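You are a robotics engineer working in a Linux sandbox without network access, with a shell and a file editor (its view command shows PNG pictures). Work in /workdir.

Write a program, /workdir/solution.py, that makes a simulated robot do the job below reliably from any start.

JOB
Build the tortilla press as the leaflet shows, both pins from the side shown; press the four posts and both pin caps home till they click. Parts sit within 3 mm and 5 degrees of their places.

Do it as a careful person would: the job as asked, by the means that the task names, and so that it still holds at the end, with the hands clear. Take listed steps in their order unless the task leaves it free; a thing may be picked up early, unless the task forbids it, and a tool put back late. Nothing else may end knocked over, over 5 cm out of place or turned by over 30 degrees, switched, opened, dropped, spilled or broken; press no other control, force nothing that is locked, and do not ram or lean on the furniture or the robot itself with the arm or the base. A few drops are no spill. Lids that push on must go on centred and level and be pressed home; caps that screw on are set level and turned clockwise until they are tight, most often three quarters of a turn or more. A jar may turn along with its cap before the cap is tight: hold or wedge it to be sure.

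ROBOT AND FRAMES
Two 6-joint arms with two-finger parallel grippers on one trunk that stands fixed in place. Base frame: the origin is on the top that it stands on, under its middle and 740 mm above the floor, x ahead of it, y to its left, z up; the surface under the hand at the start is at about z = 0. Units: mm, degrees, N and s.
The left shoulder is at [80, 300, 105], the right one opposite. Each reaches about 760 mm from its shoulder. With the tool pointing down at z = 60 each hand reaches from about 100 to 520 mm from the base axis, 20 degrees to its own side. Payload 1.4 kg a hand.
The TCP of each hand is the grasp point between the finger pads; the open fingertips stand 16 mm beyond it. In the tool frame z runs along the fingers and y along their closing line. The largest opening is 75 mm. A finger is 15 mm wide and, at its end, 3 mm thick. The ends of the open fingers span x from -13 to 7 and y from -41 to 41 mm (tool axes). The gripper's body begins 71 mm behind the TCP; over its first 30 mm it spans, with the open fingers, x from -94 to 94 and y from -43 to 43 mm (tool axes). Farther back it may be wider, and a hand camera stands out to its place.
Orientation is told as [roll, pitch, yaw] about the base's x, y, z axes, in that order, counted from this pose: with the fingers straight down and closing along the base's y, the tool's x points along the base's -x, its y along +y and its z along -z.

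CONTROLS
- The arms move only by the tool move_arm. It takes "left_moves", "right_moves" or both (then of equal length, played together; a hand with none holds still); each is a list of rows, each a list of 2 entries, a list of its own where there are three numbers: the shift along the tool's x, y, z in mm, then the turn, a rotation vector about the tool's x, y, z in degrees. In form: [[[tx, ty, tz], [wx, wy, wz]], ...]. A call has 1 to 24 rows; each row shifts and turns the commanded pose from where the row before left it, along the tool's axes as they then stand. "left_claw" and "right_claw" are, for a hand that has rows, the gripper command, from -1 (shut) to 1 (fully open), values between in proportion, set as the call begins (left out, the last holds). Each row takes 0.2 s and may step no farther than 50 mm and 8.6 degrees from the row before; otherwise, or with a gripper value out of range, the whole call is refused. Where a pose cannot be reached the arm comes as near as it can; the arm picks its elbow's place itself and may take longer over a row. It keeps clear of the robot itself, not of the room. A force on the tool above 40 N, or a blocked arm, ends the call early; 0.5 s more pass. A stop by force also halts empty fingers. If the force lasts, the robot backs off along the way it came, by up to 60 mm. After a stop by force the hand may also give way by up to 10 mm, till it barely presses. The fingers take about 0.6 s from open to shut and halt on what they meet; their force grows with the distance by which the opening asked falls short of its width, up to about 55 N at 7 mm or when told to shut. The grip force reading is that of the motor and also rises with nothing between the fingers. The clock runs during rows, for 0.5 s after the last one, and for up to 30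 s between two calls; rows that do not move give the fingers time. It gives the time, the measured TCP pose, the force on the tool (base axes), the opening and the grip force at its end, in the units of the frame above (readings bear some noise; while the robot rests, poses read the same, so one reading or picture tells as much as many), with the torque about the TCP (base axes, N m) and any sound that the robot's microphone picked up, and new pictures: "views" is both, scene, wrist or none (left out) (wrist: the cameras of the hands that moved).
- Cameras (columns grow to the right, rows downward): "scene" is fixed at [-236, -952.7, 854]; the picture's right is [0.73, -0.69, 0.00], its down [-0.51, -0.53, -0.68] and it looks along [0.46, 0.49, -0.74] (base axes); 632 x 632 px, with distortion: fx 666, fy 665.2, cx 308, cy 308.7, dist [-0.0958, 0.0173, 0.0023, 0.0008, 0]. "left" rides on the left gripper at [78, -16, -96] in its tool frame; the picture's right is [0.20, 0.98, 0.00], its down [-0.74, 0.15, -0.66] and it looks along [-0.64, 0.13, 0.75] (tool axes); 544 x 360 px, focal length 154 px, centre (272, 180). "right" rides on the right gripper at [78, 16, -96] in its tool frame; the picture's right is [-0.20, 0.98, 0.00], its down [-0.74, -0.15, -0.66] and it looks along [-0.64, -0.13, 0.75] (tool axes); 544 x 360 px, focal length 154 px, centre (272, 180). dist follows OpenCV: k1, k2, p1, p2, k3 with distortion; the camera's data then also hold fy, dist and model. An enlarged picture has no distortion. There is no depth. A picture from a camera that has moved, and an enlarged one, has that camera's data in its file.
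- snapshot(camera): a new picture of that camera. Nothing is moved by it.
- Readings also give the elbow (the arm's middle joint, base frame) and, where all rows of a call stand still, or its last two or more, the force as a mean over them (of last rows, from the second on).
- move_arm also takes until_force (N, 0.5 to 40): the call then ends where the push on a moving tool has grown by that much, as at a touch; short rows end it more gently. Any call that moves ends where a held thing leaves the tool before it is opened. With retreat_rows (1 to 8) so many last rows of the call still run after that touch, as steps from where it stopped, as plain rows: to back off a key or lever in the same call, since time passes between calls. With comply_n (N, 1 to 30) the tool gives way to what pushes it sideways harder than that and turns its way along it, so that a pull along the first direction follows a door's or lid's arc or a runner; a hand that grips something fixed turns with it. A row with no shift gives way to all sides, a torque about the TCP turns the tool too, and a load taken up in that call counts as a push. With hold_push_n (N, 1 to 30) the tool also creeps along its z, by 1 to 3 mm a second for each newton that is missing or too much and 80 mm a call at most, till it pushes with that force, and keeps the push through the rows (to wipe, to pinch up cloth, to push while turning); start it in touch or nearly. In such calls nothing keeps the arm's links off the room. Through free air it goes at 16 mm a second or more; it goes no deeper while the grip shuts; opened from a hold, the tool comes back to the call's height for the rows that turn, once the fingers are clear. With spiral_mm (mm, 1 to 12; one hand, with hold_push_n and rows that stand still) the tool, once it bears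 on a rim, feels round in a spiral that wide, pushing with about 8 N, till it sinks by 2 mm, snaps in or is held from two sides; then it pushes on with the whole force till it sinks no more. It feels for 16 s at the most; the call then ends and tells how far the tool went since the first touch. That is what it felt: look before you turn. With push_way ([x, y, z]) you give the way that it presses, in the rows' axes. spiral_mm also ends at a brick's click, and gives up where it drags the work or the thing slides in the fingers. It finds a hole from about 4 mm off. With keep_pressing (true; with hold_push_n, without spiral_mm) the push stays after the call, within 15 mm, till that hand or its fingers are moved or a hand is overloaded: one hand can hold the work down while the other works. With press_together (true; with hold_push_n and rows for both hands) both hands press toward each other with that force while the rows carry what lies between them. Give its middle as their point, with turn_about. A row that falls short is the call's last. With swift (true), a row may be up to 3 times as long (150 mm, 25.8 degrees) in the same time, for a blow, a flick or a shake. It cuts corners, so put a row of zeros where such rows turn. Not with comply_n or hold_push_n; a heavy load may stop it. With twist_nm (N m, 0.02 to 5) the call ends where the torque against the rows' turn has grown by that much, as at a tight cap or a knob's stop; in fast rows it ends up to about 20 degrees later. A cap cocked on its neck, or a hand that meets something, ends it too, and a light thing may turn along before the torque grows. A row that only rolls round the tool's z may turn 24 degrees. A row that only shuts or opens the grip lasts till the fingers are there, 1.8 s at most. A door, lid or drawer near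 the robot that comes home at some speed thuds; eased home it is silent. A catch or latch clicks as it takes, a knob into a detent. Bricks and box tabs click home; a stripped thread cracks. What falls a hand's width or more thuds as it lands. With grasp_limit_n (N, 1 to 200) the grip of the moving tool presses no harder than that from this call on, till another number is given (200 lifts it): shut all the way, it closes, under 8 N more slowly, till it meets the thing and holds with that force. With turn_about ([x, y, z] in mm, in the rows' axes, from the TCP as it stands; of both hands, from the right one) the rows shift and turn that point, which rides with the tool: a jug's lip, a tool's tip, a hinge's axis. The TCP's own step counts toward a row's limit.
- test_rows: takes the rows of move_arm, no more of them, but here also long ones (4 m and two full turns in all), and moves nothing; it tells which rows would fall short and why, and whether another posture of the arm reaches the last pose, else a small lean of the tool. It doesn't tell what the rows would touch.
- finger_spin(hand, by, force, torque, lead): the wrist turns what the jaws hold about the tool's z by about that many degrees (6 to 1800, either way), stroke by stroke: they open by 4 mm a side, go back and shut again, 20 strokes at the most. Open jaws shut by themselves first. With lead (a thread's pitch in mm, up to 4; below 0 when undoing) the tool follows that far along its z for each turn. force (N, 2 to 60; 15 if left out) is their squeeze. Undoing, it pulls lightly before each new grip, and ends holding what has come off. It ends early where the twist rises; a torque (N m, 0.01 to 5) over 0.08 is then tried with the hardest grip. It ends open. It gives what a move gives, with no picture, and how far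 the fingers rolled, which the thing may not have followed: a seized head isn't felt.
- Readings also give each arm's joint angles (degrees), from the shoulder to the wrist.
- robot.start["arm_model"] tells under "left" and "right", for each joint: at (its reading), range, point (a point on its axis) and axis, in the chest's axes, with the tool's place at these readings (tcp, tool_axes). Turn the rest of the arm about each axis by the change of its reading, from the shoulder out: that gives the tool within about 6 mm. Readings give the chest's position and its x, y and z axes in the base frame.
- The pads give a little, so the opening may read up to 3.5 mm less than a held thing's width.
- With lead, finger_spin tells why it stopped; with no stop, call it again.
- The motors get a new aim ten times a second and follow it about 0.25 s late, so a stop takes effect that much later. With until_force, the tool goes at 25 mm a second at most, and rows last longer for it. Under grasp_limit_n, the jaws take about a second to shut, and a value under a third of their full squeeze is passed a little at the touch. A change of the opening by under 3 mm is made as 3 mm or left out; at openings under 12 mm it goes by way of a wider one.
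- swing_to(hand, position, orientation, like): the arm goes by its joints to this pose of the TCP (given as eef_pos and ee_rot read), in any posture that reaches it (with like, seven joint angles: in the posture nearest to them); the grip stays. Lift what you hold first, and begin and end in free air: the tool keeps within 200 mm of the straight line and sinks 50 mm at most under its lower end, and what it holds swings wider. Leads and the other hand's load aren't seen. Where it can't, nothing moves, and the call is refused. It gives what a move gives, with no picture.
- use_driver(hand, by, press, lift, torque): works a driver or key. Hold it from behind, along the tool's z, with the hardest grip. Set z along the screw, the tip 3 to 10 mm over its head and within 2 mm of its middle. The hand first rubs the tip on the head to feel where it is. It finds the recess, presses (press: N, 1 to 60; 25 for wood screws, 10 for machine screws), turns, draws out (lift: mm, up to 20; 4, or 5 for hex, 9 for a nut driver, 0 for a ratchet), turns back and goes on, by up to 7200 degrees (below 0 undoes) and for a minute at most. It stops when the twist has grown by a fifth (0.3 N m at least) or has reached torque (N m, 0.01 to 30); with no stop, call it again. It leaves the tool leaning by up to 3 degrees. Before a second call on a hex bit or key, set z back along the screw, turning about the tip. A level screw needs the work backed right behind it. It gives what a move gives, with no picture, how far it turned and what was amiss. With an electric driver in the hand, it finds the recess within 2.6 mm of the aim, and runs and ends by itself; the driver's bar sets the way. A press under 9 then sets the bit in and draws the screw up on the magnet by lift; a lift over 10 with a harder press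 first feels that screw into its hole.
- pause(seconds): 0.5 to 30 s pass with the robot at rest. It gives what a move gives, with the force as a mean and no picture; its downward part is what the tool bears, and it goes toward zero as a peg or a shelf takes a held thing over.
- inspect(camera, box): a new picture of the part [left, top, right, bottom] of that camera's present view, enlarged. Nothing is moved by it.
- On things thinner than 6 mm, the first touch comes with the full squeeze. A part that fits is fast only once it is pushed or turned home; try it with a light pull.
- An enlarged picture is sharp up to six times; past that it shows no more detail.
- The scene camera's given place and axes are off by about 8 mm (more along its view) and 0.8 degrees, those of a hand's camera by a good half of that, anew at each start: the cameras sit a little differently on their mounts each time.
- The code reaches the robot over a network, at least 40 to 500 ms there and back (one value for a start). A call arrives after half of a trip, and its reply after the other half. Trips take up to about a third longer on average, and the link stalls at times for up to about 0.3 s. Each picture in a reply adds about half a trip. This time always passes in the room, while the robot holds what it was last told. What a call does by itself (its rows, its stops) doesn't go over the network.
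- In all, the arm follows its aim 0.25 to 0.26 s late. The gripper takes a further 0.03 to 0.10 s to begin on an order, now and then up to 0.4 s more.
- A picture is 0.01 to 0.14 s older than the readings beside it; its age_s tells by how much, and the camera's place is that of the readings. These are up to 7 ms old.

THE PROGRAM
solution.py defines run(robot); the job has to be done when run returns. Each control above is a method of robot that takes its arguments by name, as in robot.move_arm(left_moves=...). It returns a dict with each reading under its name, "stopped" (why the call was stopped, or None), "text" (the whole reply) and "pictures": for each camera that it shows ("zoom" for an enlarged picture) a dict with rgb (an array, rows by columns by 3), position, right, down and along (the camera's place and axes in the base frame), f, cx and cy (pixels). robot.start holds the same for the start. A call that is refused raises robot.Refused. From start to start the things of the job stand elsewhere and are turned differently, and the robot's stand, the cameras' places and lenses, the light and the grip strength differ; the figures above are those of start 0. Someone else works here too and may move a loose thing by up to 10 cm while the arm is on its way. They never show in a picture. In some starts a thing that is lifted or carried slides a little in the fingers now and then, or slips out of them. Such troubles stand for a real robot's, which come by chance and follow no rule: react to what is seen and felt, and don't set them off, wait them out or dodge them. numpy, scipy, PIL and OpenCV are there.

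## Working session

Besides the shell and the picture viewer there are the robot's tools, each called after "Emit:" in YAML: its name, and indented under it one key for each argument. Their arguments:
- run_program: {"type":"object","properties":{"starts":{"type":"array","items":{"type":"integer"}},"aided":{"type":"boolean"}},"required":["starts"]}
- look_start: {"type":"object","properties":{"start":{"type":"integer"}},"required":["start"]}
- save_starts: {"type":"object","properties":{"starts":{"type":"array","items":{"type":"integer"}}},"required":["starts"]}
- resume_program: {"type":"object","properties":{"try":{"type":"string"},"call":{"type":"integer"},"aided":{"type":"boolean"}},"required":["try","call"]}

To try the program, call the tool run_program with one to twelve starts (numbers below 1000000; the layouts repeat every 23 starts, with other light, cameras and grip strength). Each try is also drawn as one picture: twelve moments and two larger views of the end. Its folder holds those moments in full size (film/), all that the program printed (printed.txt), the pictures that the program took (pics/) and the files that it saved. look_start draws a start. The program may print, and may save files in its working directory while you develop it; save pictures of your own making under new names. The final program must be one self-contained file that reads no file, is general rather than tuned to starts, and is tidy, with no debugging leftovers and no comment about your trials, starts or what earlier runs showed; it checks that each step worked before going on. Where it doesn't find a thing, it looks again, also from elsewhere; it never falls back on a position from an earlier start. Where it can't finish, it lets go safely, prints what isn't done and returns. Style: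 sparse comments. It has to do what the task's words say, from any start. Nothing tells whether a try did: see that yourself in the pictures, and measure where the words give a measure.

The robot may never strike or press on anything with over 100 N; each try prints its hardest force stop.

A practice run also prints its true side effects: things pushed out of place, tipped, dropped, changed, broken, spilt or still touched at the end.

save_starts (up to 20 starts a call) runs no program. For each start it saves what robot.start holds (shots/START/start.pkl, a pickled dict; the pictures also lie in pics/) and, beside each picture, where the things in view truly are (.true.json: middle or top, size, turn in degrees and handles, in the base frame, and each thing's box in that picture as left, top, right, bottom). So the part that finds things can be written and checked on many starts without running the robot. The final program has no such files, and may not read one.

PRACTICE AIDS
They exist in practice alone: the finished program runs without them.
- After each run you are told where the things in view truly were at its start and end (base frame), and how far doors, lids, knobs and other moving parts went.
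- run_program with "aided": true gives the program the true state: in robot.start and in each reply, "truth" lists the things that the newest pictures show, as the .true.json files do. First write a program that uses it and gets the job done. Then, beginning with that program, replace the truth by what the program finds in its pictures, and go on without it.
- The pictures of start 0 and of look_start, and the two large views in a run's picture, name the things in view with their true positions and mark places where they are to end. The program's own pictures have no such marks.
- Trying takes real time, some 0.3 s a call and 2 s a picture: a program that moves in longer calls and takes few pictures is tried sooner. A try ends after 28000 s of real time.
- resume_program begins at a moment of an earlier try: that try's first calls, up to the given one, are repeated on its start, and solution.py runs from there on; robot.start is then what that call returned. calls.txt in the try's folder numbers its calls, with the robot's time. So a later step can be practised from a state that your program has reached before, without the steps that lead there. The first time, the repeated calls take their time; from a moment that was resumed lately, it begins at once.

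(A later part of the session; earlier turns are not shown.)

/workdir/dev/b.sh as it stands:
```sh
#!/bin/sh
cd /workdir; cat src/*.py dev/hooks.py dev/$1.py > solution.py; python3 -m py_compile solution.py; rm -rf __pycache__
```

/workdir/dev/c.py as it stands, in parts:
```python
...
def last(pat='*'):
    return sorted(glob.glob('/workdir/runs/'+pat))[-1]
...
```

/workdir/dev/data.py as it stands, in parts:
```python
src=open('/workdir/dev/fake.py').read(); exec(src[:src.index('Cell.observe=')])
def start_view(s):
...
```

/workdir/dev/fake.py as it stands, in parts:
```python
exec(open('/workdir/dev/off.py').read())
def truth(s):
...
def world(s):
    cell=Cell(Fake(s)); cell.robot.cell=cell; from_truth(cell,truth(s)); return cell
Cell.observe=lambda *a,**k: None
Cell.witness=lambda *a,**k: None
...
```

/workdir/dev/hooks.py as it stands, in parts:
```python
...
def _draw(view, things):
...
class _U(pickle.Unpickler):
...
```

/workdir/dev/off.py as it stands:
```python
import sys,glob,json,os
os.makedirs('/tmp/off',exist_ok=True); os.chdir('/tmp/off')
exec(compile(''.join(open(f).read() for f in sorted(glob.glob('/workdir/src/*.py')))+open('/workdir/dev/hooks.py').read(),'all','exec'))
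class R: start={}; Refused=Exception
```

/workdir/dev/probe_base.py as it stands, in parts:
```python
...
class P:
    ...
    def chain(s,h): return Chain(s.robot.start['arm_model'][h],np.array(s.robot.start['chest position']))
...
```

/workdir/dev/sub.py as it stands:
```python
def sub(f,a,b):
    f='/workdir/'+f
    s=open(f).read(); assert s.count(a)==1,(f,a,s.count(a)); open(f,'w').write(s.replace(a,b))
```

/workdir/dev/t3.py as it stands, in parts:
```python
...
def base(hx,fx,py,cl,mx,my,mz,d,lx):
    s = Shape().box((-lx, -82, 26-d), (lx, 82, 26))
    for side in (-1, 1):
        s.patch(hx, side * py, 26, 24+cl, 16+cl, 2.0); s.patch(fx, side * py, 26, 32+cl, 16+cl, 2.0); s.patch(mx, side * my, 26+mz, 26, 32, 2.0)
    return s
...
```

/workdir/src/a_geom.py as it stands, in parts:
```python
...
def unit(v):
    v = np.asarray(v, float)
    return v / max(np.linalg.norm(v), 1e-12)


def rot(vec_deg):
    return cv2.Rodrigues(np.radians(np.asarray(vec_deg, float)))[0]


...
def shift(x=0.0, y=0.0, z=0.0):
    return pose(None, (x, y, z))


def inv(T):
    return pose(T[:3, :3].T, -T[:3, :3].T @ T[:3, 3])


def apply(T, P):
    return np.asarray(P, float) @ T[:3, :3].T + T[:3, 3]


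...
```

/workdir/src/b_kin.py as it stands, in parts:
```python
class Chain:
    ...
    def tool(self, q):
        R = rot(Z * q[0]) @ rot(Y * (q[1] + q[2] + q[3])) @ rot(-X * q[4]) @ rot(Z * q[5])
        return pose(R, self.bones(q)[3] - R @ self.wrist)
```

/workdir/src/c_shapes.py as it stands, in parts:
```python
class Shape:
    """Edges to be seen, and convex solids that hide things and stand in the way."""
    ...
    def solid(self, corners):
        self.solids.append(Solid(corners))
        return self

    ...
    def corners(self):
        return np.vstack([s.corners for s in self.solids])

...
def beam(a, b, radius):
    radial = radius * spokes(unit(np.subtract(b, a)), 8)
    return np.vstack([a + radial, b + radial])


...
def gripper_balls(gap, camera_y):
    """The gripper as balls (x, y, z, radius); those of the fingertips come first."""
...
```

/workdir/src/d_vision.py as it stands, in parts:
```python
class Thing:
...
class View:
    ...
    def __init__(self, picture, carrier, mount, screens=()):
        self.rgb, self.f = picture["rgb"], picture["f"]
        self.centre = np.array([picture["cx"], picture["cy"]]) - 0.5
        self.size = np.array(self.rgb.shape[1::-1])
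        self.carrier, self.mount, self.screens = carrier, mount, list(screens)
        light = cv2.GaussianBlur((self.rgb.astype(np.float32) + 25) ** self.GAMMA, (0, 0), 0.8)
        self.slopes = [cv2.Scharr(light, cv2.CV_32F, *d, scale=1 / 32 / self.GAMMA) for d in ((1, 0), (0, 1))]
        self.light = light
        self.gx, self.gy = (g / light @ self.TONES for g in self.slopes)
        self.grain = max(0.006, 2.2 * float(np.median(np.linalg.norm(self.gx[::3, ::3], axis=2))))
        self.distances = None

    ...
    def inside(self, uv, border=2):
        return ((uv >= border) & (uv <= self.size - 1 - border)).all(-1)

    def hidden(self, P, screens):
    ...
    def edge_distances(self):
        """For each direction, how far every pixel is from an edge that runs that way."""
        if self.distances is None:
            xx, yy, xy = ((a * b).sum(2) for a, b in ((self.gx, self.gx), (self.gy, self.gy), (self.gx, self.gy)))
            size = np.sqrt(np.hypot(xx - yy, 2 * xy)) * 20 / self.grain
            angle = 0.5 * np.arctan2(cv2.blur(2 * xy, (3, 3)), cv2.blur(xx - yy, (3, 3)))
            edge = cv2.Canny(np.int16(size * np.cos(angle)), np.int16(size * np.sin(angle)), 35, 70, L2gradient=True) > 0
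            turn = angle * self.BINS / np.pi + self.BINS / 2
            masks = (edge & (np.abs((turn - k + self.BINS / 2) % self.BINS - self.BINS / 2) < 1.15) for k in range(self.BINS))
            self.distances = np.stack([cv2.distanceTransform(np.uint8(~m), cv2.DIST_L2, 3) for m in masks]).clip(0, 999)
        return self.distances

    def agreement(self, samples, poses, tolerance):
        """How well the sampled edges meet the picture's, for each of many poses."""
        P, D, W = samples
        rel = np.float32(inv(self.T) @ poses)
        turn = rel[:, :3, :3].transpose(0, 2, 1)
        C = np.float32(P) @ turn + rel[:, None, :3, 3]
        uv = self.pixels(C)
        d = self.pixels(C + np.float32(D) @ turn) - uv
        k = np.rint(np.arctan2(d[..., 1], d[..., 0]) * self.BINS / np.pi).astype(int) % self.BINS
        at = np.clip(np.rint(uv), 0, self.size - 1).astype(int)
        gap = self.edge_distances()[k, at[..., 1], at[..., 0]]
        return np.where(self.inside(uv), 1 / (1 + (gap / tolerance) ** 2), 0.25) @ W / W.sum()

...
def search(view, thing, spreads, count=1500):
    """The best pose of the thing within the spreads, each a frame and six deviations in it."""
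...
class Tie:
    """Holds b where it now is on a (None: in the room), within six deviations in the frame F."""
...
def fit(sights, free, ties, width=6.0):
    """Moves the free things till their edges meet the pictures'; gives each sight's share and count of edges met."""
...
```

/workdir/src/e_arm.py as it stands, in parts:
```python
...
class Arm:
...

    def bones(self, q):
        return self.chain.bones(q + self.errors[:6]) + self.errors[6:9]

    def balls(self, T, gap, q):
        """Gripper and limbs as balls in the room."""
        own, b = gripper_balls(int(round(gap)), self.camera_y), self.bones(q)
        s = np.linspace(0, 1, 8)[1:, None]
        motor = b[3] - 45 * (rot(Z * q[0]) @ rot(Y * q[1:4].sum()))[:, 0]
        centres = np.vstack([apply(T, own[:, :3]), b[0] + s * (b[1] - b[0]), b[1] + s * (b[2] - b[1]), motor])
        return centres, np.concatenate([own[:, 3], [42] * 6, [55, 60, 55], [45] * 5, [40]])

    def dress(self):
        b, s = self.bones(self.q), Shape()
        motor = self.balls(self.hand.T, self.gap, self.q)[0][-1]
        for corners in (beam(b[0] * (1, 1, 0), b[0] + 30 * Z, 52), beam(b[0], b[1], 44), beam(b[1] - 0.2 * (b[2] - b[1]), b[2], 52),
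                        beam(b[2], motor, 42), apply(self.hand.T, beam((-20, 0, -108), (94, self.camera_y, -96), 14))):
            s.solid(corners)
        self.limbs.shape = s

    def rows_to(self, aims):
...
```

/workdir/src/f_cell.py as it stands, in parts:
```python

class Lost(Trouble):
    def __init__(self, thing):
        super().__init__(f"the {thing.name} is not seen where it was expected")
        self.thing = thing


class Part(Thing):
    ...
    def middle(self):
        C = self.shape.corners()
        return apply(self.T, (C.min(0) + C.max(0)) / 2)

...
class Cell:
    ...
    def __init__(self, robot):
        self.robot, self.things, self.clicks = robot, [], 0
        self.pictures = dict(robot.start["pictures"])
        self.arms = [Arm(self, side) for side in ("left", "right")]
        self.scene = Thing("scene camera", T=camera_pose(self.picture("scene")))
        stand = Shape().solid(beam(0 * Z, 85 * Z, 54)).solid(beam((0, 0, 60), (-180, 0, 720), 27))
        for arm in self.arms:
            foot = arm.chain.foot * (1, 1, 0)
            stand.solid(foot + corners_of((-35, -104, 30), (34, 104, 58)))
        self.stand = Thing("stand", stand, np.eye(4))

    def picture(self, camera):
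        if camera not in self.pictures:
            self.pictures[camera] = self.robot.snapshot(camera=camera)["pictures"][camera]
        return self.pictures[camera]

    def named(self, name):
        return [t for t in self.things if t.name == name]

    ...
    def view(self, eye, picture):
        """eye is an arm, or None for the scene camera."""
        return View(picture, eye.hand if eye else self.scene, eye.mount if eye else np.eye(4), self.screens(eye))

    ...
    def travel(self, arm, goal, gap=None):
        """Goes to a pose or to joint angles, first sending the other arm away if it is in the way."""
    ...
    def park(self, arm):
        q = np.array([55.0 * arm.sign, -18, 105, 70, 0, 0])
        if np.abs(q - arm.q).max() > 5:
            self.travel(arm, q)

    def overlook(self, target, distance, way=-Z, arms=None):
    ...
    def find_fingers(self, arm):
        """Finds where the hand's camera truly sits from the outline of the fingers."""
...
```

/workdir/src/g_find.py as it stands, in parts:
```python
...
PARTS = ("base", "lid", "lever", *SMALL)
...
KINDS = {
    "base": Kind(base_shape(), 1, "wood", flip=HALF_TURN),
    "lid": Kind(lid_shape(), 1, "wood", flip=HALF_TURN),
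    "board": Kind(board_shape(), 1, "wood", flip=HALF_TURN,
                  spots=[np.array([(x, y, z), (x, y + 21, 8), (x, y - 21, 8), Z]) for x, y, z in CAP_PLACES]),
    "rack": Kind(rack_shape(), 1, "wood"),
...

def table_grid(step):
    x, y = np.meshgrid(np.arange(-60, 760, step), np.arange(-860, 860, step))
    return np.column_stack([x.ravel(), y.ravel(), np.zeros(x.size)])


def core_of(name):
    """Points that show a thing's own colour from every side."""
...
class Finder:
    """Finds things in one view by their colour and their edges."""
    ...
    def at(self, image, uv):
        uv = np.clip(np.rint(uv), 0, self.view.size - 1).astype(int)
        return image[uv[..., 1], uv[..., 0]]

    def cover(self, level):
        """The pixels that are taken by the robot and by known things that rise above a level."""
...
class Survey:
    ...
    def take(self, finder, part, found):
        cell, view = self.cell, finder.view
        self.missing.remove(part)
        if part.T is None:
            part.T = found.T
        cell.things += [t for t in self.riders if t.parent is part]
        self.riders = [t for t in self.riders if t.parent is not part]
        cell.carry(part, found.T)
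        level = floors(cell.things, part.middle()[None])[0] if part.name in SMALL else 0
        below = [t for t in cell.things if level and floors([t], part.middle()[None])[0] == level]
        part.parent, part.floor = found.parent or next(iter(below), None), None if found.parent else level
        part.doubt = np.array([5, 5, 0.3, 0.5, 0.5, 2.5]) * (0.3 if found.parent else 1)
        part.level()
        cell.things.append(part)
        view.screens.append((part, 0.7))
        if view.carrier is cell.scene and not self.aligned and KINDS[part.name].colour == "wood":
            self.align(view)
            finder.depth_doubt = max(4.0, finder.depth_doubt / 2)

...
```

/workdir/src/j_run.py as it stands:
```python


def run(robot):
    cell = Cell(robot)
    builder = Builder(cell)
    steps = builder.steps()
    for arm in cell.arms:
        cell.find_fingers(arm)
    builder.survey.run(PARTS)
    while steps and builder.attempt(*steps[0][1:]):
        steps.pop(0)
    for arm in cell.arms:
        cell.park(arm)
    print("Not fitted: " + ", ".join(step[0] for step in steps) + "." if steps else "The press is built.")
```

View /workdir/dev/o.jpg

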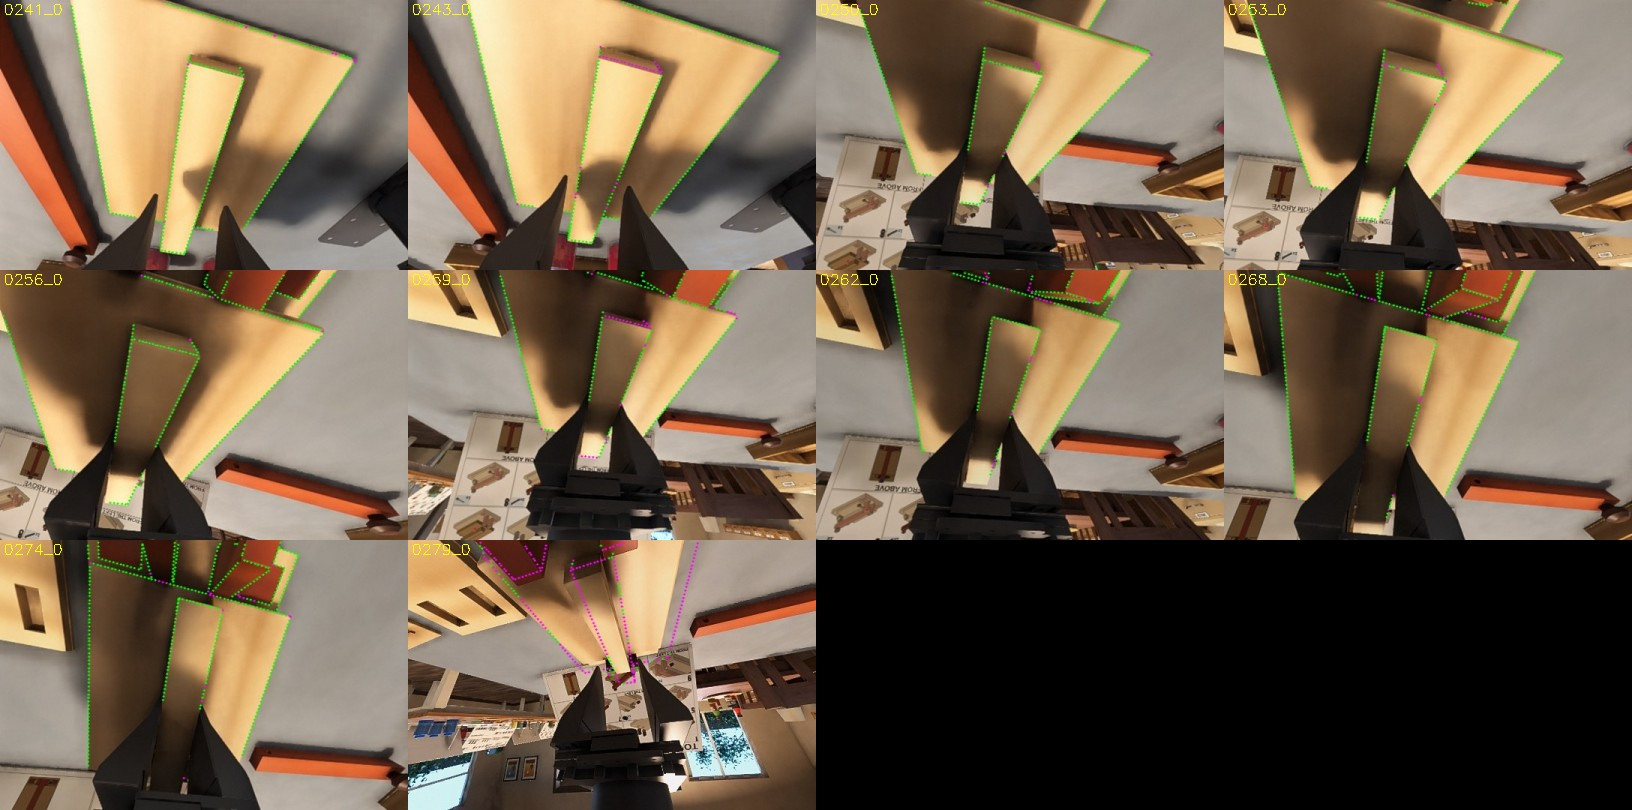

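```bash
cd /workdir; df -h /workdir | tail -1; cat > dev/tm.py <<'E'
def run(robot):
    T=time.time; t0=T(); out=[]; last=[0.0]
    def timed(n,f,**k):
        t=T(); r=f(**k); now=r.get('t',last[0]); out.append(f'{n} {T()-t:.1f}/{now-last[0]:.1f}'); last[0]=now
    z=[[0,0,0],[0,0,0]]
    for n in (1,1,12,24):
        timed(f'mv{n}',robot.move_arm,left_moves=[[[0,0,-2 if i<n/2 else 2],[0,0,0]] for i in range(n)])
    timed('wrist',robot.inspect,camera='left',box=[200,100,350,200])
    timed('wrist',robot.inspect,camera='left',box=[0,0,544,360])
    timed('scene',robot.inspect,camera='scene',box=[200,200,400,400])
    timed('scene',robot.inspect,camera='scene',box=[0,0,632,632])
    timed('snap',robot.snapshot,camera='left')
    t=time.process_time()
    while time.process_time()-t<8: pass
    timed('mv1 after 8 s',robot.move_arm,left_moves=[z])
    timed('mv1',robot.move_arm,left_moves=[z])
    print(time.strftime('%M:%S',time.gmtime(t0)),time.strftime('%M:%S'),out,os.cpu_count())
E
sh dev/b.sh tm
```

```text
/dev/vda        252G  2.1G   80G   3% /
```

Emit:
run_program:
  starts: [37,38,39]
  aided: true

```text
start 37: the program ran to its end; ended at 21 s after 11 calls; force stops 0; side effects: none; picture: runs/024_start37/film.png
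truly, at the start (base frame, mm): press base middle [297.0, -17.0, 14.0], turned -89.0 degrees; press lid middle [242.0, 235.0, 21.0], turned -91.0 degrees; press lever middle [502.0, 240.0, 25.0], turned 25.0 degrees; hinge pin middle [199.0, -368.0, 22.0], turned 2.0 degrees; hinge pin middle [254.0, -365.0, 22.0], turned 2.0 degrees; short post middle [148.0, -226.0, 8.0], turned 109.0 degrees; short post middle [227.0, -257.0, 8.0], turned -60.0 degrees; tall post middle [425.0, -280.0, 8.0], turned 59.0 degrees; tall post middle [79.0, -86.0, 8.0], turned -148.0 degrees; pin cap middle [305.0, -324.0, 17.0], turned -178.0 degrees; pin cap middle [308.0, -384.0, 17.0], turned -178.0 degrees; cactus jelly jar middle [320.0, 395.0, 41.0], turned -90.0 degrees; pin board middle [254.0, -361.0, 11.0], turned -88.0 degrees; post rack middle [258.0, -190.0, 10.0], turned -90.0 degrees; cactus jelly jar middle [210.0, 395.0, 41.0], turned -90.0 degrees; tortilla press leaflet middle [596.0, -124.0, 133.0], turned -90.0 degrees
truly, at the end (base frame, mm): press base middle [297.0, -17.0, 14.0], turned -89.0 degrees; press lid middle [242.0, 235.0, 21.0], turned -91.0 degrees; press lever middle [502.0, 240.0, 25.0], turned 25.0 degrees; hinge pin middle [199.0, -368.0, 22.0], turned 2.0 degrees; hinge pin middle [254.0, -365.0, 22.0], turned 2.0 degrees; short post middle [148.0, -226.0, 8.0], turned 109.0 degrees; short post middle [227.0, -257.0, 8.0], turned -60.0 degrees; tall post middle [425.0, -280.0, 8.0], turned 59.0 degrees; tall post middle [79.0, -86.0, 8.0], turned -148.0 degrees; pin cap middle [305.0, -324.0, 17.0], turned -178.0 degrees; pin cap middle [308.0, -384.0, 17.0], turned -178.0 degrees; cactus jelly jar middle [320.0, 395.0, 41.0], turned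 -90.0 degrees; pin board middle [254.0, -361.0, 11.0], turned -88.0 degrees; post rack middle [258.0, -190.0, 10.0], turned -90.0 degrees; cactus jelly jar middle [210.0, 395.0, 41.0], turned -90.0 degrees; tortilla press leaflet middle [596.0, -124.0, 133.0], turned -90.0 degrees
05:54 06:35 ['mv1 1.5/0.9', 'mv1 1.3/1.1', 'mv12 4.4/3.2', 'mv24 5.2/3.3', 'wrist 1.0/0.0', 'wrist 1.3/0.0', 'scene 1.8/0.0', 'scene 1.7/0.0', 'snap 1.2/0.0', 'mv1 after 8 s 11.6/11.7', 'mv1 2.0/1.0'] 2

start 38: the program ran to its end; ended at 23 s after 11 calls; force stops 0; side effects: none; picture: runs/024_start38/film.png
truly, at the start (base frame, mm): press base middle [340.0, -130.0, 14.0], turned -90.0 degrees; press lid middle [239.0, 98.0, 21.0], turned -39.0 degrees; press lever middle [426.0, 146.0, 25.0], turned 3.0 degrees; hinge pin middle [201.0, -456.0, 22.0], turned 7.0 degrees; hinge pin middle [256.0, -449.0, 22.0], turned 7.0 degrees; short post middle [441.0, -419.0, 8.0], turned 141.0 degrees; short post middle [142.0, -71.0, 8.0], turned 160.0 degrees; tall post middle [347.0, -296.0, 8.0], turned 78.0 degrees; tall post middle [437.0, -273.0, 8.0], turned 48.0 degrees; pin cap middle [303.0, -404.0, 17.0], turned -172.0 degrees; pin cap middle [311.0, -463.0, 17.0], turned -172.0 degrees; cactus jelly jar middle [320.0, 295.0, 41.0], turned -90.0 degrees; pin board middle [255.0, -445.0, 11.0], turned -82.0 degrees; cactus jelly jar middle [210.0, 295.0, 41.0], turned -90.0 degrees; gift crate middle [347.0, 465.0, 20.0], turned -90.0 degrees; post rack middle [255.0, -295.0, 10.0], turned -90.0 degrees
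truly, at the end (base frame, mm): press base middle [340.0, -130.0, 14.0], turned -90.0 degrees; press lid middle [239.0, 98.0, 21.0], turned -39.0 degrees; press lever middle [426.0, 146.0, 25.0], turned 3.0 degrees; hinge pin middle [201.0, -456.0, 22.0], turned 7.0 degrees; hinge pin middle [256.0, -449.0, 22.0], turned 7.0 degrees; short post middle [441.0, -419.0, 8.0], turned 141.0 degrees; short post middle [142.0, -71.0, 8.0], turned 160.0 degrees; tall post middle [347.0, -296.0, 8.0], turned 78.0 degrees; tall post middle [437.0, -273.0, 8.0], turned 48.0 degrees; pin cap middle [303.0, -404.0, 17.0], turned -172.0 degrees; pin cap middle [311.0, -463.0, 17.0], turned -172.0 degrees; cactus jelly jar middle [320.0, 295.0, 41.0], turned -90.0 degrees; pin board middle [255.0, -445.0, 11.0], turned -82.0 degrees; cactus jelly jar middle [210.0, 295.0, 41.0], turned -90.0 degrees; gift crate middle [347.0, 465.0, 20.0], turned -90.0 degrees; post rack middle [255.0, -295.0, 10.0], turned -90.0 degrees
05:54 06:36 ['mv1 1.4/1.0', 'mv1 1.3/1.0', 'mv12 4.2/3.2', 'mv24 7.9/5.6', 'wrist 1.3/0.0', 'wrist 1.1/0.0', 'scene 1.5/0.0', 'scene 1.5/0.0', 'snap 1.0/0.0', 'mv1 after 8 s 11.5/11.3', 'mv1 1.8/1.0'] 2

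start 39: the program ran to its end; ended at 17 s after 11 calls; force stops 0; side effects: none; picture: runs/024_start39/film.png
truly, at the start (base frame, mm): press base middle [356.0, 81.0, 14.0], turned -88.0 degrees; press lid middle [271.0, 330.0, 21.0], turned 98.0 degrees; press lever middle [427.0, 331.0, 25.0], turned -4.0 degrees; hinge pin middle [246.0, -254.0, 22.0], turned 1.0 degrees; hinge pin middle [301.0, -253.0, 22.0], turned 1.0 degrees; short post middle [150.0, 102.0, 8.0], turned -82.0 degrees; short post middle [93.0, 37.0, 8.0], turned 96.0 degrees; tall post middle [432.0, -87.0, 8.0], turned -40.0 degrees; tall post middle [354.0, -104.0, 8.0], turned -93.0 degrees; pin cap middle [353.0, -213.0, 17.0], turned -179.0 degrees; pin cap middle [354.0, -273.0, 17.0], turned -179.0 degrees; pin board middle [300.0, -249.0, 11.0], turned -89.0 degrees; cactus jelly jar middle [320.0, 495.0, 41.0], turned -90.0 degrees; post rack middle [255.0, -95.0, 10.0], turned -90.0 degrees; cactus jelly jar middle [210.0, 495.0, 41.0], turned -90.0 degrees; tortilla press leaflet middle [609.0, 39.0, 133.0], turned -89.0 degrees
truly, at the end (base frame, mm): press base middle [356.0, 81.0, 14.0], turned -88.0 degrees; press lid middle [271.0, 330.0, 21.0], turned 98.0 degrees; press lever middle [427.0, 331.0, 25.0], turned -4.0 degrees; hinge pin middle [246.0, -254.0, 22.0], turned 1.0 degrees; hinge pin middle [301.0, -253.0, 22.0], turned 1.0 degrees; short post middle [150.0, 102.0, 8.0], turned -82.0 degrees; short post middle [93.0, 37.0, 8.0], turned 96.0 degrees; tall post middle [432.0, -87.0, 8.0], turned -40.0 degrees; tall post middle [354.0, -104.0, 8.0], turned -93.0 degrees; pin cap middle [353.0, -213.0, 17.0], turned -179.0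 degrees; pin cap middle [354.0, -273.0, 17.0], turned -179.0 degrees; pin board middle [300.0, -249.0, 11.0], turned -89.0 degrees; cactus jelly jar middle [320.0, 495.0, 41.0], turned -90.0 degrees; post rack middle [255.0, -95.0, 10.0], turned -90.0 degrees; cactus jelly jar middle [210.0, 495.0, 41.0], turned -90.0 degrees; tortilla press leaflet middle [609.0, 39.0, 133.0], turned -89.0 degrees
05:53 06:28 ['mv1 1.0/0.8', 'mv1 1.2/0.7', 'mv12 4.0/3.0', 'mv24 3.9/2.8', 'wrist 1.3/0.0', 'wrist 0.6/0.0', 'scene 0.9/0.0', 'scene 1.0/0.0', 'snap 0.5/0.0', 'mv1 after 8 s 11.1/9.2', 'mv1 1.5/0.8'] 2
```

```bash
cd /workdir
cat > dev/pk.py <<'E'
src=open('/workdir/dev/fake.py').read(); exec(src[:src.index('Cell.observe=')])
for s in (0,2,6,8,12,15,20,1,9,14,13,21,22):
    cell=world(s); p=cell.picture('scene'); v=cell.view(None,p); eye=v.T[:3,3]
    c=eye-v.T[:3,2]*eye[2]/v.T[2,2]; base=cell.named('base')[0]
    B=apply(base.T,[(x,y,z) for x in range(-130,131,20) for y in range(-80,81,20) for z in (27,)]+[(x,y,z) for x in(-104,100) for y in (-90,-60,-30,0,30,60) for z in (57,81)])
    A=np.vstack([t.corners()[::max(1,len(t.corners())//8)][:8] for t in cell.things if t.name in PARTS+('board',)])
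    arm=cell.arms[1]; out=[]
    for sh,el in ((-18,105),(15,90)):
      for sw in (55,80,105,130):
        arm.q=np.array([-sw,sh,el,157-sh-el,0,0.]); arm.hand.T=arm.chain.tool(arm.q); arm.dress(); sc=[(arm.hand,3),(arm.limbs,3)]
        out.append('%d/%d'%(100*v.hidden(B,sc).mean(),100*v.hidden(A,sc).mean()))
    print(s,base.T[:2,3].round(),eye.round(),(c-base.T[:3,3]).round()[:2],*out)
for sh,el in ((-18,105),(15,90)): print(arm.chain.tool(np.array([0,sh,el,157-sh-el,0,0.]))[:3,3],arm.chain.bones(np.array([0,sh,el,157-sh-el,0,0.])).round())
E
python3 dev/pk.py; python3 - <<'E'
import os
print({k:v for k,v in os.environ.items() if 'THREAD' in k})
import cv2; print(cv2.getNumThreads())
E
```

```text
0 [ 289. -369.] [-236. -953.  854.] [ 14. -16.] 43/16 55/17 7/9 0/4 14/13 66/37 25/16 0/4
2 [ 346. -217.] [-112.  287.  944.] [-52. -47.] 0/9 0/10 0/17 0/27 0/3 0/8 0/8 0/8
6 [ 358. -328.] [-275.  613. 1259.] [-84. -15.] 0/31 0/14 0/19 0/30 0/18 0/9 0/9 0/9
8 [ 318. -221.] [-155.  457.  829.] [-64. -92.] 0/17 0/21 0/26 0/23 0/18 0/16 0/12 0/12
12 [ 340. -330.] [-349. -830. 1244.] [34. 53.] 75/11 62/12 20/16 0/4 70/42 50/16 10/20 0/2
15 [ 340. -130.] [-65. 340. 924.] [-9. 38.] 0/0 0/1 0/6 0/5 0/1 0/0 0/0 0/0
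20 [ 328. -121.] [-131.  313.  931.] [-3. 30.] 0/8 0/13 0/18 0/15 0/9 0/8 0/8 0/8
1 [345. -28.] [-76. 522. 727.] [ 67. -59.] 0/0 0/0 0/0 0/0 0/0 0/0 0/0 0/0
9 [343. -10.] [-516. -872.  792.] [ 37. 118.] 66/17 70/29 82/60 78/17 30/11 45/18 60/41 77/22
14 [297. -17.] [ -65.  148. 1044.] [ 46. -54.] 0/0 0/1 0/6 0/9 0/0 0/0 0/0 0/0
13 [340.  70.] [-167. -690. 1176.] [-99.  -6.] 0/54 0/50 9/26 11/11 0/39 0/21 0/8 0/1
21 [300.  93.] [-210.  771. 1181.] [ -70. -111.] 0/0 0/0 0/0 0/0 0/0 0/0 0/0 0/0
22 [334.  31.] [-549.  866.  786.] [  48. -173.] 0/0 0/0 0/0 0/0 0/0 0/0 0/0 0/0
[ 293.33 -300.02  190.45] [[  80. -300.  105.]
 [  -2. -300.  356.]
 [ 240. -300.  429.]
 [ 269. -300.  361.]]
[ 453.9  -300.02  116.18] [[  80. -300.  105.]
 [ 148. -300.  360.]
 [ 401. -300.  355.]
 [ 429. -300.  286.]]
{}
2
```

```bash
cd /workdir; ls runs/023_start36/pics | sed -n '170,200p' | tr '\n' ' '; ls runs/023_start36/obs | grep -E "02[45]"| tr '\n' ' '; cat runs/023_start36/pics/$(ls runs/023_start36/pics | grep json | sed -n 90p); cat dev/t7.py | head -30
```

```text
278_zoom.png 280_zoom.json 280_zoom.png 286_zoom.json 286_zoom.png 287_zoom.json 287_zoom.png 289_zoom.json 289_zoom.png 290_zoom.json 290_zoom.png 292_zoom.json 292_zoom.png 293_zoom.json 293_zoom.png 296_zoom.json 296_zoom.png 297_zoom.json 297_zoom.png 299_zoom.json 299_zoom.png 300_zoom.json 300_zoom.png 305_zoom.json 305_zoom.png 306_zoom.json 306_zoom.png 311_zoom.json 311_zoom.png 312_zoom.json 312_zoom.png 0241.pics 0241.pkl 0243.pics 0243.pkl 0250.pics 0250.pkl 0253.pics 0253.pkl 0256.pics 0256.pkl 0259.pics 0259.pkl o0025_s.jpg o0241_0.jpg o0243_0.jpg o0250_0.jpg o0253_0.jpg o0256_0.jpg o0259_0.jpg v0025.pkl v0025.png {"position": [254.6, 56.1, 204.7], "right": [-0.2128, 0.9753, -0.0601], "down": [0.6263, 0.1833, 0.7577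], "along": [0.7499, 0.1236, -0.6499], "f": 195.5, "cx": 212.5, "cy": 227.7, "age_s": 0.046}import sys,glob,json,os
os.chdir('/tmp')
exec(''.join(open(f).read() for f in sorted(glob.glob('/workdir/src/*.py')))+open('/workdir/dev/hooks.py').read())
class R: start={}; Refused=Exception
F=sorted(glob.glob('/workdir/runs/015_start13/pics/*_zoom.png'),key=lambda f:int(f.split('/')[-1].split('_')[0]))
def pic(f):
    j=json.load(open(f[:-4]+'.json')); j['rgb']=cv2.imread(f)[:,:,::-1].copy(); return j
for k in (-13,-11,-9,-7,-3,-1):
    b,post,step=restore(R,'015*/cp_*'); cell=b.cell; arm=step.arm; base=b.base
    nominal=inv(pose(Rotation.from_euler('xyz',[0,0,0],degrees=True).as_matrix()))
    st=pickle.load(open('/workdir/shots/13/start.pkl','rb'))
    R0=Rotation.from_euler('xyz',st['left_ee_rot'],degrees=True).as_matrix()@DOWN
    m0=inv(pose(R0,st['left_eef_pos']))@camera_pose(st['pictures']['left'])
    p=pic(F[k]); arm.read=camera_pose(p)@inv(m0); arm.q=arm.chain.joints(arm.read); arm.set_hand(arm.true_pose(arm.q,arm.errors)); arm.loosen(3)
    v=cell.view(arm,p); seat=inv(base.T)@step.target[1]
    g0=arm.grip
    cell.match([arm],[v],[base],1)
    T=inv(base.T)@post.T; free=T[:3,3]-seat[:3,3]
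    post.T=shift(0,0,15.05-free[2])@post.T
    ties=[Tie(None,base,base.T,[.01]*6),Tie(None,arm.hand,arm.hand.T,[3]*6),Tie(base,post,pose(None,post.T[:3,3]),[5,5,.01,2,2,2])]
    fit([(v,base),(v,post)],[post,arm.hand],ties,8)
    T=inv(base.T)@post.T
    print('free',free.round(1),'pinned',(T[:3,3]-seat[:3,3]).round(1),rotvec(T[:3,:3]@seat[:3,:3].T).round(1),'grip change',twist(inv(g0)@inv(arm.hand.T)@post.T).round(1))
    s=v.samples(post,2); _,_,tr,miss=edge_rows(v,post,s,1.0); P,D,W=s
    uv=v.project(apply(post.T,P)); d=v.project(apply(post.T,P+.1*D))-uv; n=d[:,::-1]*(1,-1); n/=np.linalg.norm(n,axis=1,keepdims=True)
    ppm=v.f/apply(inv(v.T)@post.T,P)[:,2]
    G={}
    for i in range(len(P)):
        if tr[i]<.5: continue
        ax=np.abs(D[i]).argmax(); key='ring' if W[i]>1.5 else tuple('*' if a==ax else round(float(P[i,a]),1) for a in range(3))
```

```bash
cd /workdir; cat > dev/rp.py <<'E'
exec(open('/workdir/dev/off.py').read())
def replay(run,call):
    """state just before an observe, and the last two zoom pictures"""
    d=sorted(glob.glob('/workdir/runs/'+run+'*'))[-1]
    state=_U(open(f'{d}/obs/{call:04d}.pkl','rb')).load(); metas=pickle.load(open(f'{d}/obs/{call:04d}.pics','rb'))
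    J=[(f,json.load(open(f))) for f in glob.glob(d+'/pics/*_zoom.json')]; out=[]
    for m in metas:
        c=[f for f,j in J if np.allclose([j['f'],j['cx'],j['cy'],*j['position'],j['age_s']],[m['f'],m['cx'],m['cy'],*m['position'],m['age_s']],atol=1e-3)]
        out.append(dict(m,rgb=cv2.imread(c[0][:-4]+'png')[:,:,::-1].copy()))
    return state,out
def sheet(ims,cols=3,W=544):
    H=max(int(i.shape[0]*W/i.shape[1]) for i in ims); o=np.zeros((H*-(-len(ims)//cols),W*min(cols,len(ims)),3),np.uint8)
    for k,im in enumerate(ims):
        im=cv2.resize(im,(W,int(im.shape[0]*W/im.shape[1])),interpolation=cv2.INTER_AREA); o[k//cols*H:k//cols*H+im.shape[0],k%cols*W:k%cols*W+W]=im
    cv2.imwrite('/workdir/dev/o.jpg',o[:,:,::-1],[1,90])
E
cat > /tmp/w.py <<'E'
exec(open('/workdir/dev/rp.py').read())
ims=[]
for c in (250,256,262):
    (cell,arm,resting,focus,margin,w),P=replay('023',c); base=resting[0]
    view=cell.view(None,P[0]); ims.append(_draw(view,[base,arm.held]))
    camera = view.carrier = Thing(T=view.carrier.T); thing=base
    spreads = [(shift(*thing.middle()), np.hypot(thing.doubt, (4, 4, 3, 0.4, 0.4, 0.7)))]
    camera.T = thing.T @ inv(search(view, thing, spreads)) @ camera.T
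    print(fit([(view, thing)], [camera], [Tie(None, camera, *spreads[0])])); ims.append(_draw(view,[base,arm.held]))
sheet(ims[::2]+ims[1::2],3,632)
E
python3 /tmp/w.py
```

```text
[(0.34359940774194075, 158)]
[(0.3531095420224651, 152)]
[(0.4088243332732316, 210)]
```

View /workdir/dev/o.jpg

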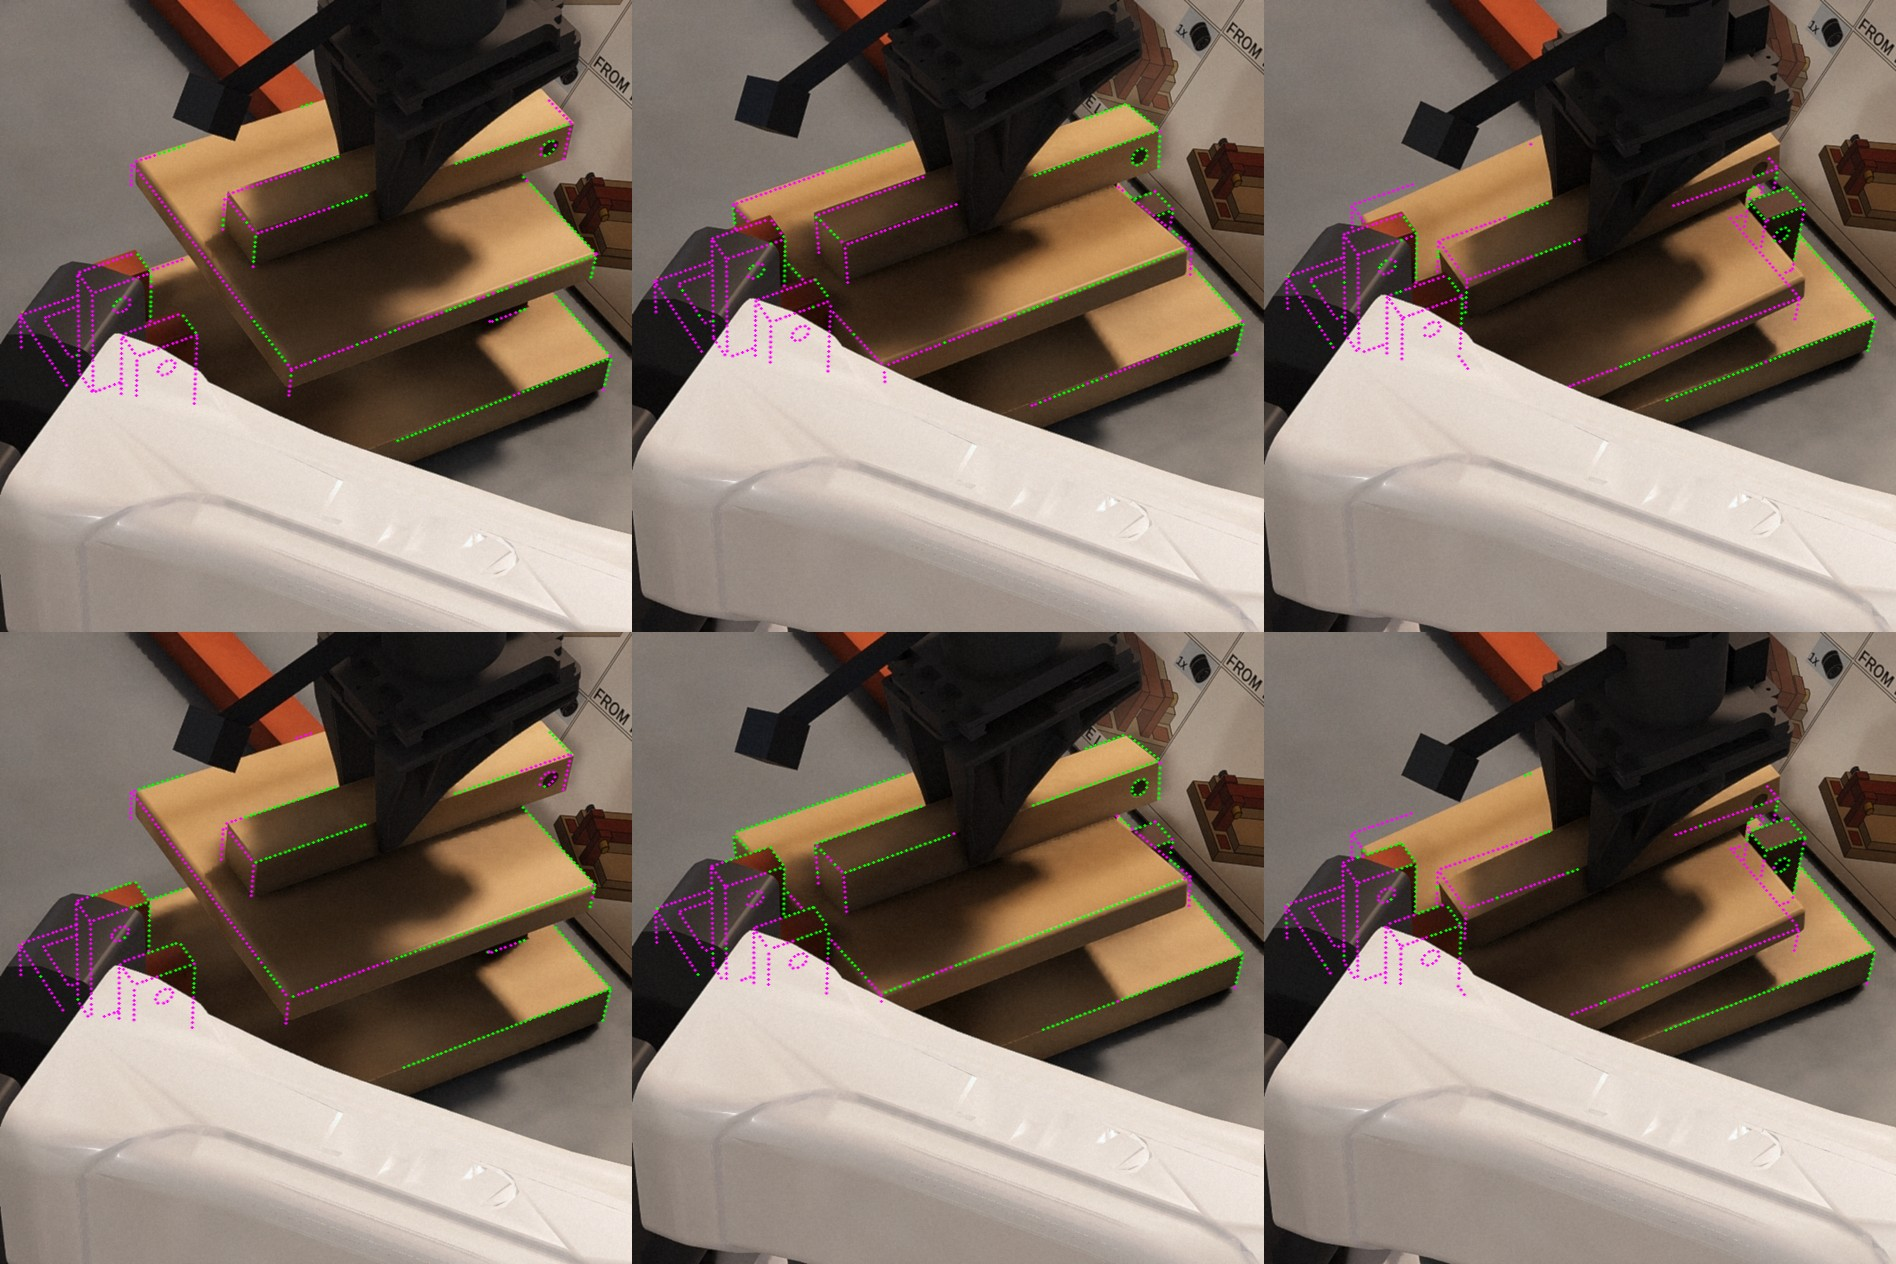

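```bash
cd /workdir; cat > /tmp/e.py <<'E'
exec(open('/workdir/dev/sub.py').read())
a='src/e_arm.py'
sub(a,'''    def bones(self, q):
        return self.chain.bones(q + self.errors[:6]) + self.errors[6:9]
''','''    def bones(self, q):
        """Shoulder, elbow, the knee of the forearm, wrist, and the wrist's last motor."""
        q = q + self.errors[:6]
        b, swing = self.chain.bones(q) + self.errors[6:9], rot(Z * q[0])
        return b[0], b[1], b[1] - 55 * (swing @ rot(Y * q[1:3].sum()))[:, 0], b[2], b[3] - 45 * (swing @ rot(Y * q[1:4].sum()))[:, 0]
''')
sub(a,'''        own, b = gripper_balls(int(round(gap)), self.camera_y), self.bones(q)
        s = np.linspace(0, 1, 8)[1:, None]
        motor = b[3] - 45 * (rot(Z * q[0]) @ rot(Y * q[1:4].sum()))[:, 0]
        centres = np.vstack([apply(T, own[:, :3]), b[0] + s * (b[1] - b[0]), b[1] + s * (b[2] - b[1]), motor])
        return centres, np.concatenate([own[:, 3], [42] * 6, [55, 60, 55], [45] * 5, [40]])
''','''        own, (shoulder, elbow, knee, wrist, motor) = gripper_balls(int(round(gap)), self.camera_y), self.bones(q)
        centres = np.vstack([apply(T, own[:, :3]), np.linspace(shoulder, elbow, 8)[1:], np.linspace(knee, wrist, 7), motor])
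        return centres, np.concatenate([own[:, 3], [42] * 6, [55, 52, 50], [45] * 5, [40]])
''')
sub(a,'''        b, s = self.bones(self.q), Shape()
        motor = self.balls(self.hand.T, self.gap, self.q)[0][-1]
        for corners in (beam(b[0] * (1, 1, 0), b[0] + 30 * Z, 52), beam(b[0], b[1], 44), beam(b[1] - 0.2 * (b[2] - b[1]), b[2], 52),
                        beam(b[2], motor, 42), apply(self.hand.T, beam((-20, 0, -108), (94, self.camera_y, -96), 14))):
            s.solid(corners)
        self.limbs.shape = s
''','''        shoulder, elbow, knee, wrist, motor = self.bones(self.q)
        s = self.limbs.shape = Shape().solid(beam(shoulder * (1, 1, 0), shoulder + 30 * Z, 54))
        for a, b, radius in ((shoulder, elbow, 46), (elbow, knee, 50), (knee, wrist, 46), (wrist, motor, 44)):
            s.solid(beam(a - 36 * unit(b - a), b + 36 * unit(b - a), radius))
        s.solid(apply(self.hand.T, beam((-20, 0, -108), (98, self.camera_y * 1.2, -96), 16)))
''')
v='src/d_vision.py'
sub(v,'''        self.gx, self.gy = (g / light @ self.TONES for g in self.slopes)
        self.grain = max(0.006, 2.2 * float(np.median(np.linalg.norm(self.gx[::3, ::3], axis=2))))
''','''        self.grain = max(0.006, 2.2 * float(np.median(np.linalg.norm(self.slopes[0][::3, ::3] / light[::3, ::3] @ self.TONES, axis=2))))
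''')
sub(v,'''        """For each direction, how far every pixel is from an edge that runs that way."""
        if self.distances is None:
            xx, yy, xy = ((a * b).sum(2) for a, b in ((self.gx, self.gx), (self.gy, self.gy), (self.gx, self.gy)))
''','''        """For each direction, how many half pixels every pixel is from an edge that runs that way."""
        if self.distances is None:
            gx, gy = (cv2.transform(g / self.light, self.TONES.T) for g in self.slopes)
            xx, yy, xy = (np.einsum("ijk,ijk->ij", a, b) for a, b in ((gx, gx), (gy, gy), (gx, gy)))
''')
sub(v,'''            turn = angle * self.BINS / np.pi + self.BINS / 2
            masks = (edge & (np.abs((turn - k + self.BINS / 2) % self.BINS - self.BINS / 2) < 1.15) for k in range(self.BINS))
            self.distances = np.stack([cv2.distanceTransform(np.uint8(~m), cv2.DIST_L2, 3) for m in masks]).clip(0, 999)
''','''            turn = angle[edge] * self.BINS / np.pi + self.BINS / 2
            self.distances = np.ones((self.BINS, *edge.shape), np.uint8)
            for k, plane in enumerate(self.distances):
                plane[edge] = np.abs((turn - k + self.BINS / 2) % self.BINS - self.BINS / 2) > 1.15
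                plane[:] = np.minimum(2 * cv2.distanceTransform(plane, cv2.DIST_L2, 3) + 0.5, 255)
''')
sub(v,'''        gap = self.edge_distances()[k, at[..., 1], at[..., 0]]
        return np.where(self.inside(uv), 1 / (1 + (gap / tolerance) ** 2), 0.25) @ W / W.sum()''','''        gap = self.edge_distances()[k, at[..., 1], at[..., 0]] / np.float32(2 * tolerance)
        return np.where(self.inside(uv), 1 / (1 + gap ** 2), 0.25) @ W / max(W.sum(), 1e-9)''')
f='src/f_cell.py'
sub(f,'''        q = np.array([55.0 * arm.sign, -18, 105, 70, 0, 0])
        if np.abs(q - arm.q).max() > 5:
            self.travel(arm, q)
''','''        if np.abs(self.rests[arm] - arm.q).max() > 5:
            self.travel(arm, self.rests[arm])

    def keep_in_sight(self, points):
        """Chooses for each arm a place to wait where it hides few of the points from the scene camera."""
        eye = self.scene.T[:3, 3]
        rays = (points - eye) / np.linalg.norm(points - eye, axis=1, keepdims=True)

        def cost(arm, q):
            centres, radii = arm.balls(arm.chain.tool(q), 75, q)
            hidden = ((centres - eye) ** 2).sum(1) - (rays @ (centres - eye).T) ** 2 < (radii + 10) ** 2
            return hidden.any(1).mean() + abs(q[0]) / 1500 + q[1] / 800

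        for arm in self.arms:
            choices = [np.array([swing * arm.sign, *bends, 0, 0.0]) for swing in range(55, 131, 15) for bends in ((-18, 105, 70), (0, 88, 69))]
            self.rests[arm] = min(choices, key=lambda q: cost(arm, q))
''')
sub(f,'''        self.stand = Thing("stand", stand, np.eye(4))
''','''        self.stand = Thing("stand", stand, np.eye(4))
        eye, along = self.scene.T[:3, 3], self.scene.T[:3, 2]
        grid, self.rests = table_grid(30), {}
        self.keep_in_sight(grid[(np.linalg.norm(grid - eye + along * eye[2] / along[2], axis=1) < 400) & (grid[:, 0] > 60)])
''')
g='src/g_find.py'
blk='''def table_grid(step):
    x, y = np.meshgrid(np.arange(-60, 760, step), np.arange(-860, 860, step))
    return np.column_stack([x.ravel(), y.ravel(), np.zeros(x.size)])


'''
sub(g,blk,'')
sub(f,'class Lost(Trouble):',blk+'class Lost(Trouble):')
sub('src/j_run.py','''        cell.find_fingers(arm)
    builder.survey.run(PARTS)
''','''        cell.find_fingers(arm)
        cell.park(arm)
    builder.survey.run(PARTS)
''')
sub(g,'''        if view.carrier is cell.scene and not self.aligned and KINDS''','''        if part.name == "base":
            cell.keep_in_sight(apply(part.T, [(x, y, 50) for x in range(-130, 131, 20) for y in range(-100, 101, 25)]))
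        if view.carrier is cell.scene and not self.aligned and KINDS''')
E
python3 /tmp/e.py; cat > /tmp/w.py <<'E'
exec(open('/workdir/dev/rp.py').read())
ims=[]
d='/workdir/runs/023_start36/obs/'
for c in (15,290):
    S,car,mount,p=_U(open(d+f'v{c:04d}.pkl','rb')).load(); p['rgb']=cv2.imread(d+f'v{c:04d}.png')[:,:,::-1]; cell=S.cell; cell.things=[]
    v=cell.view(None,p); f=Finder(cell,v); im=v.rgb.copy(); m=f.cover(0); im[m^np.roll(m,3,0)|m^np.roll(m,3,1)]=(0,255,0); ims.append(im)
sheet(ims,2,900)
E
python3 /tmp/w.py
```

```text
(no output)
```

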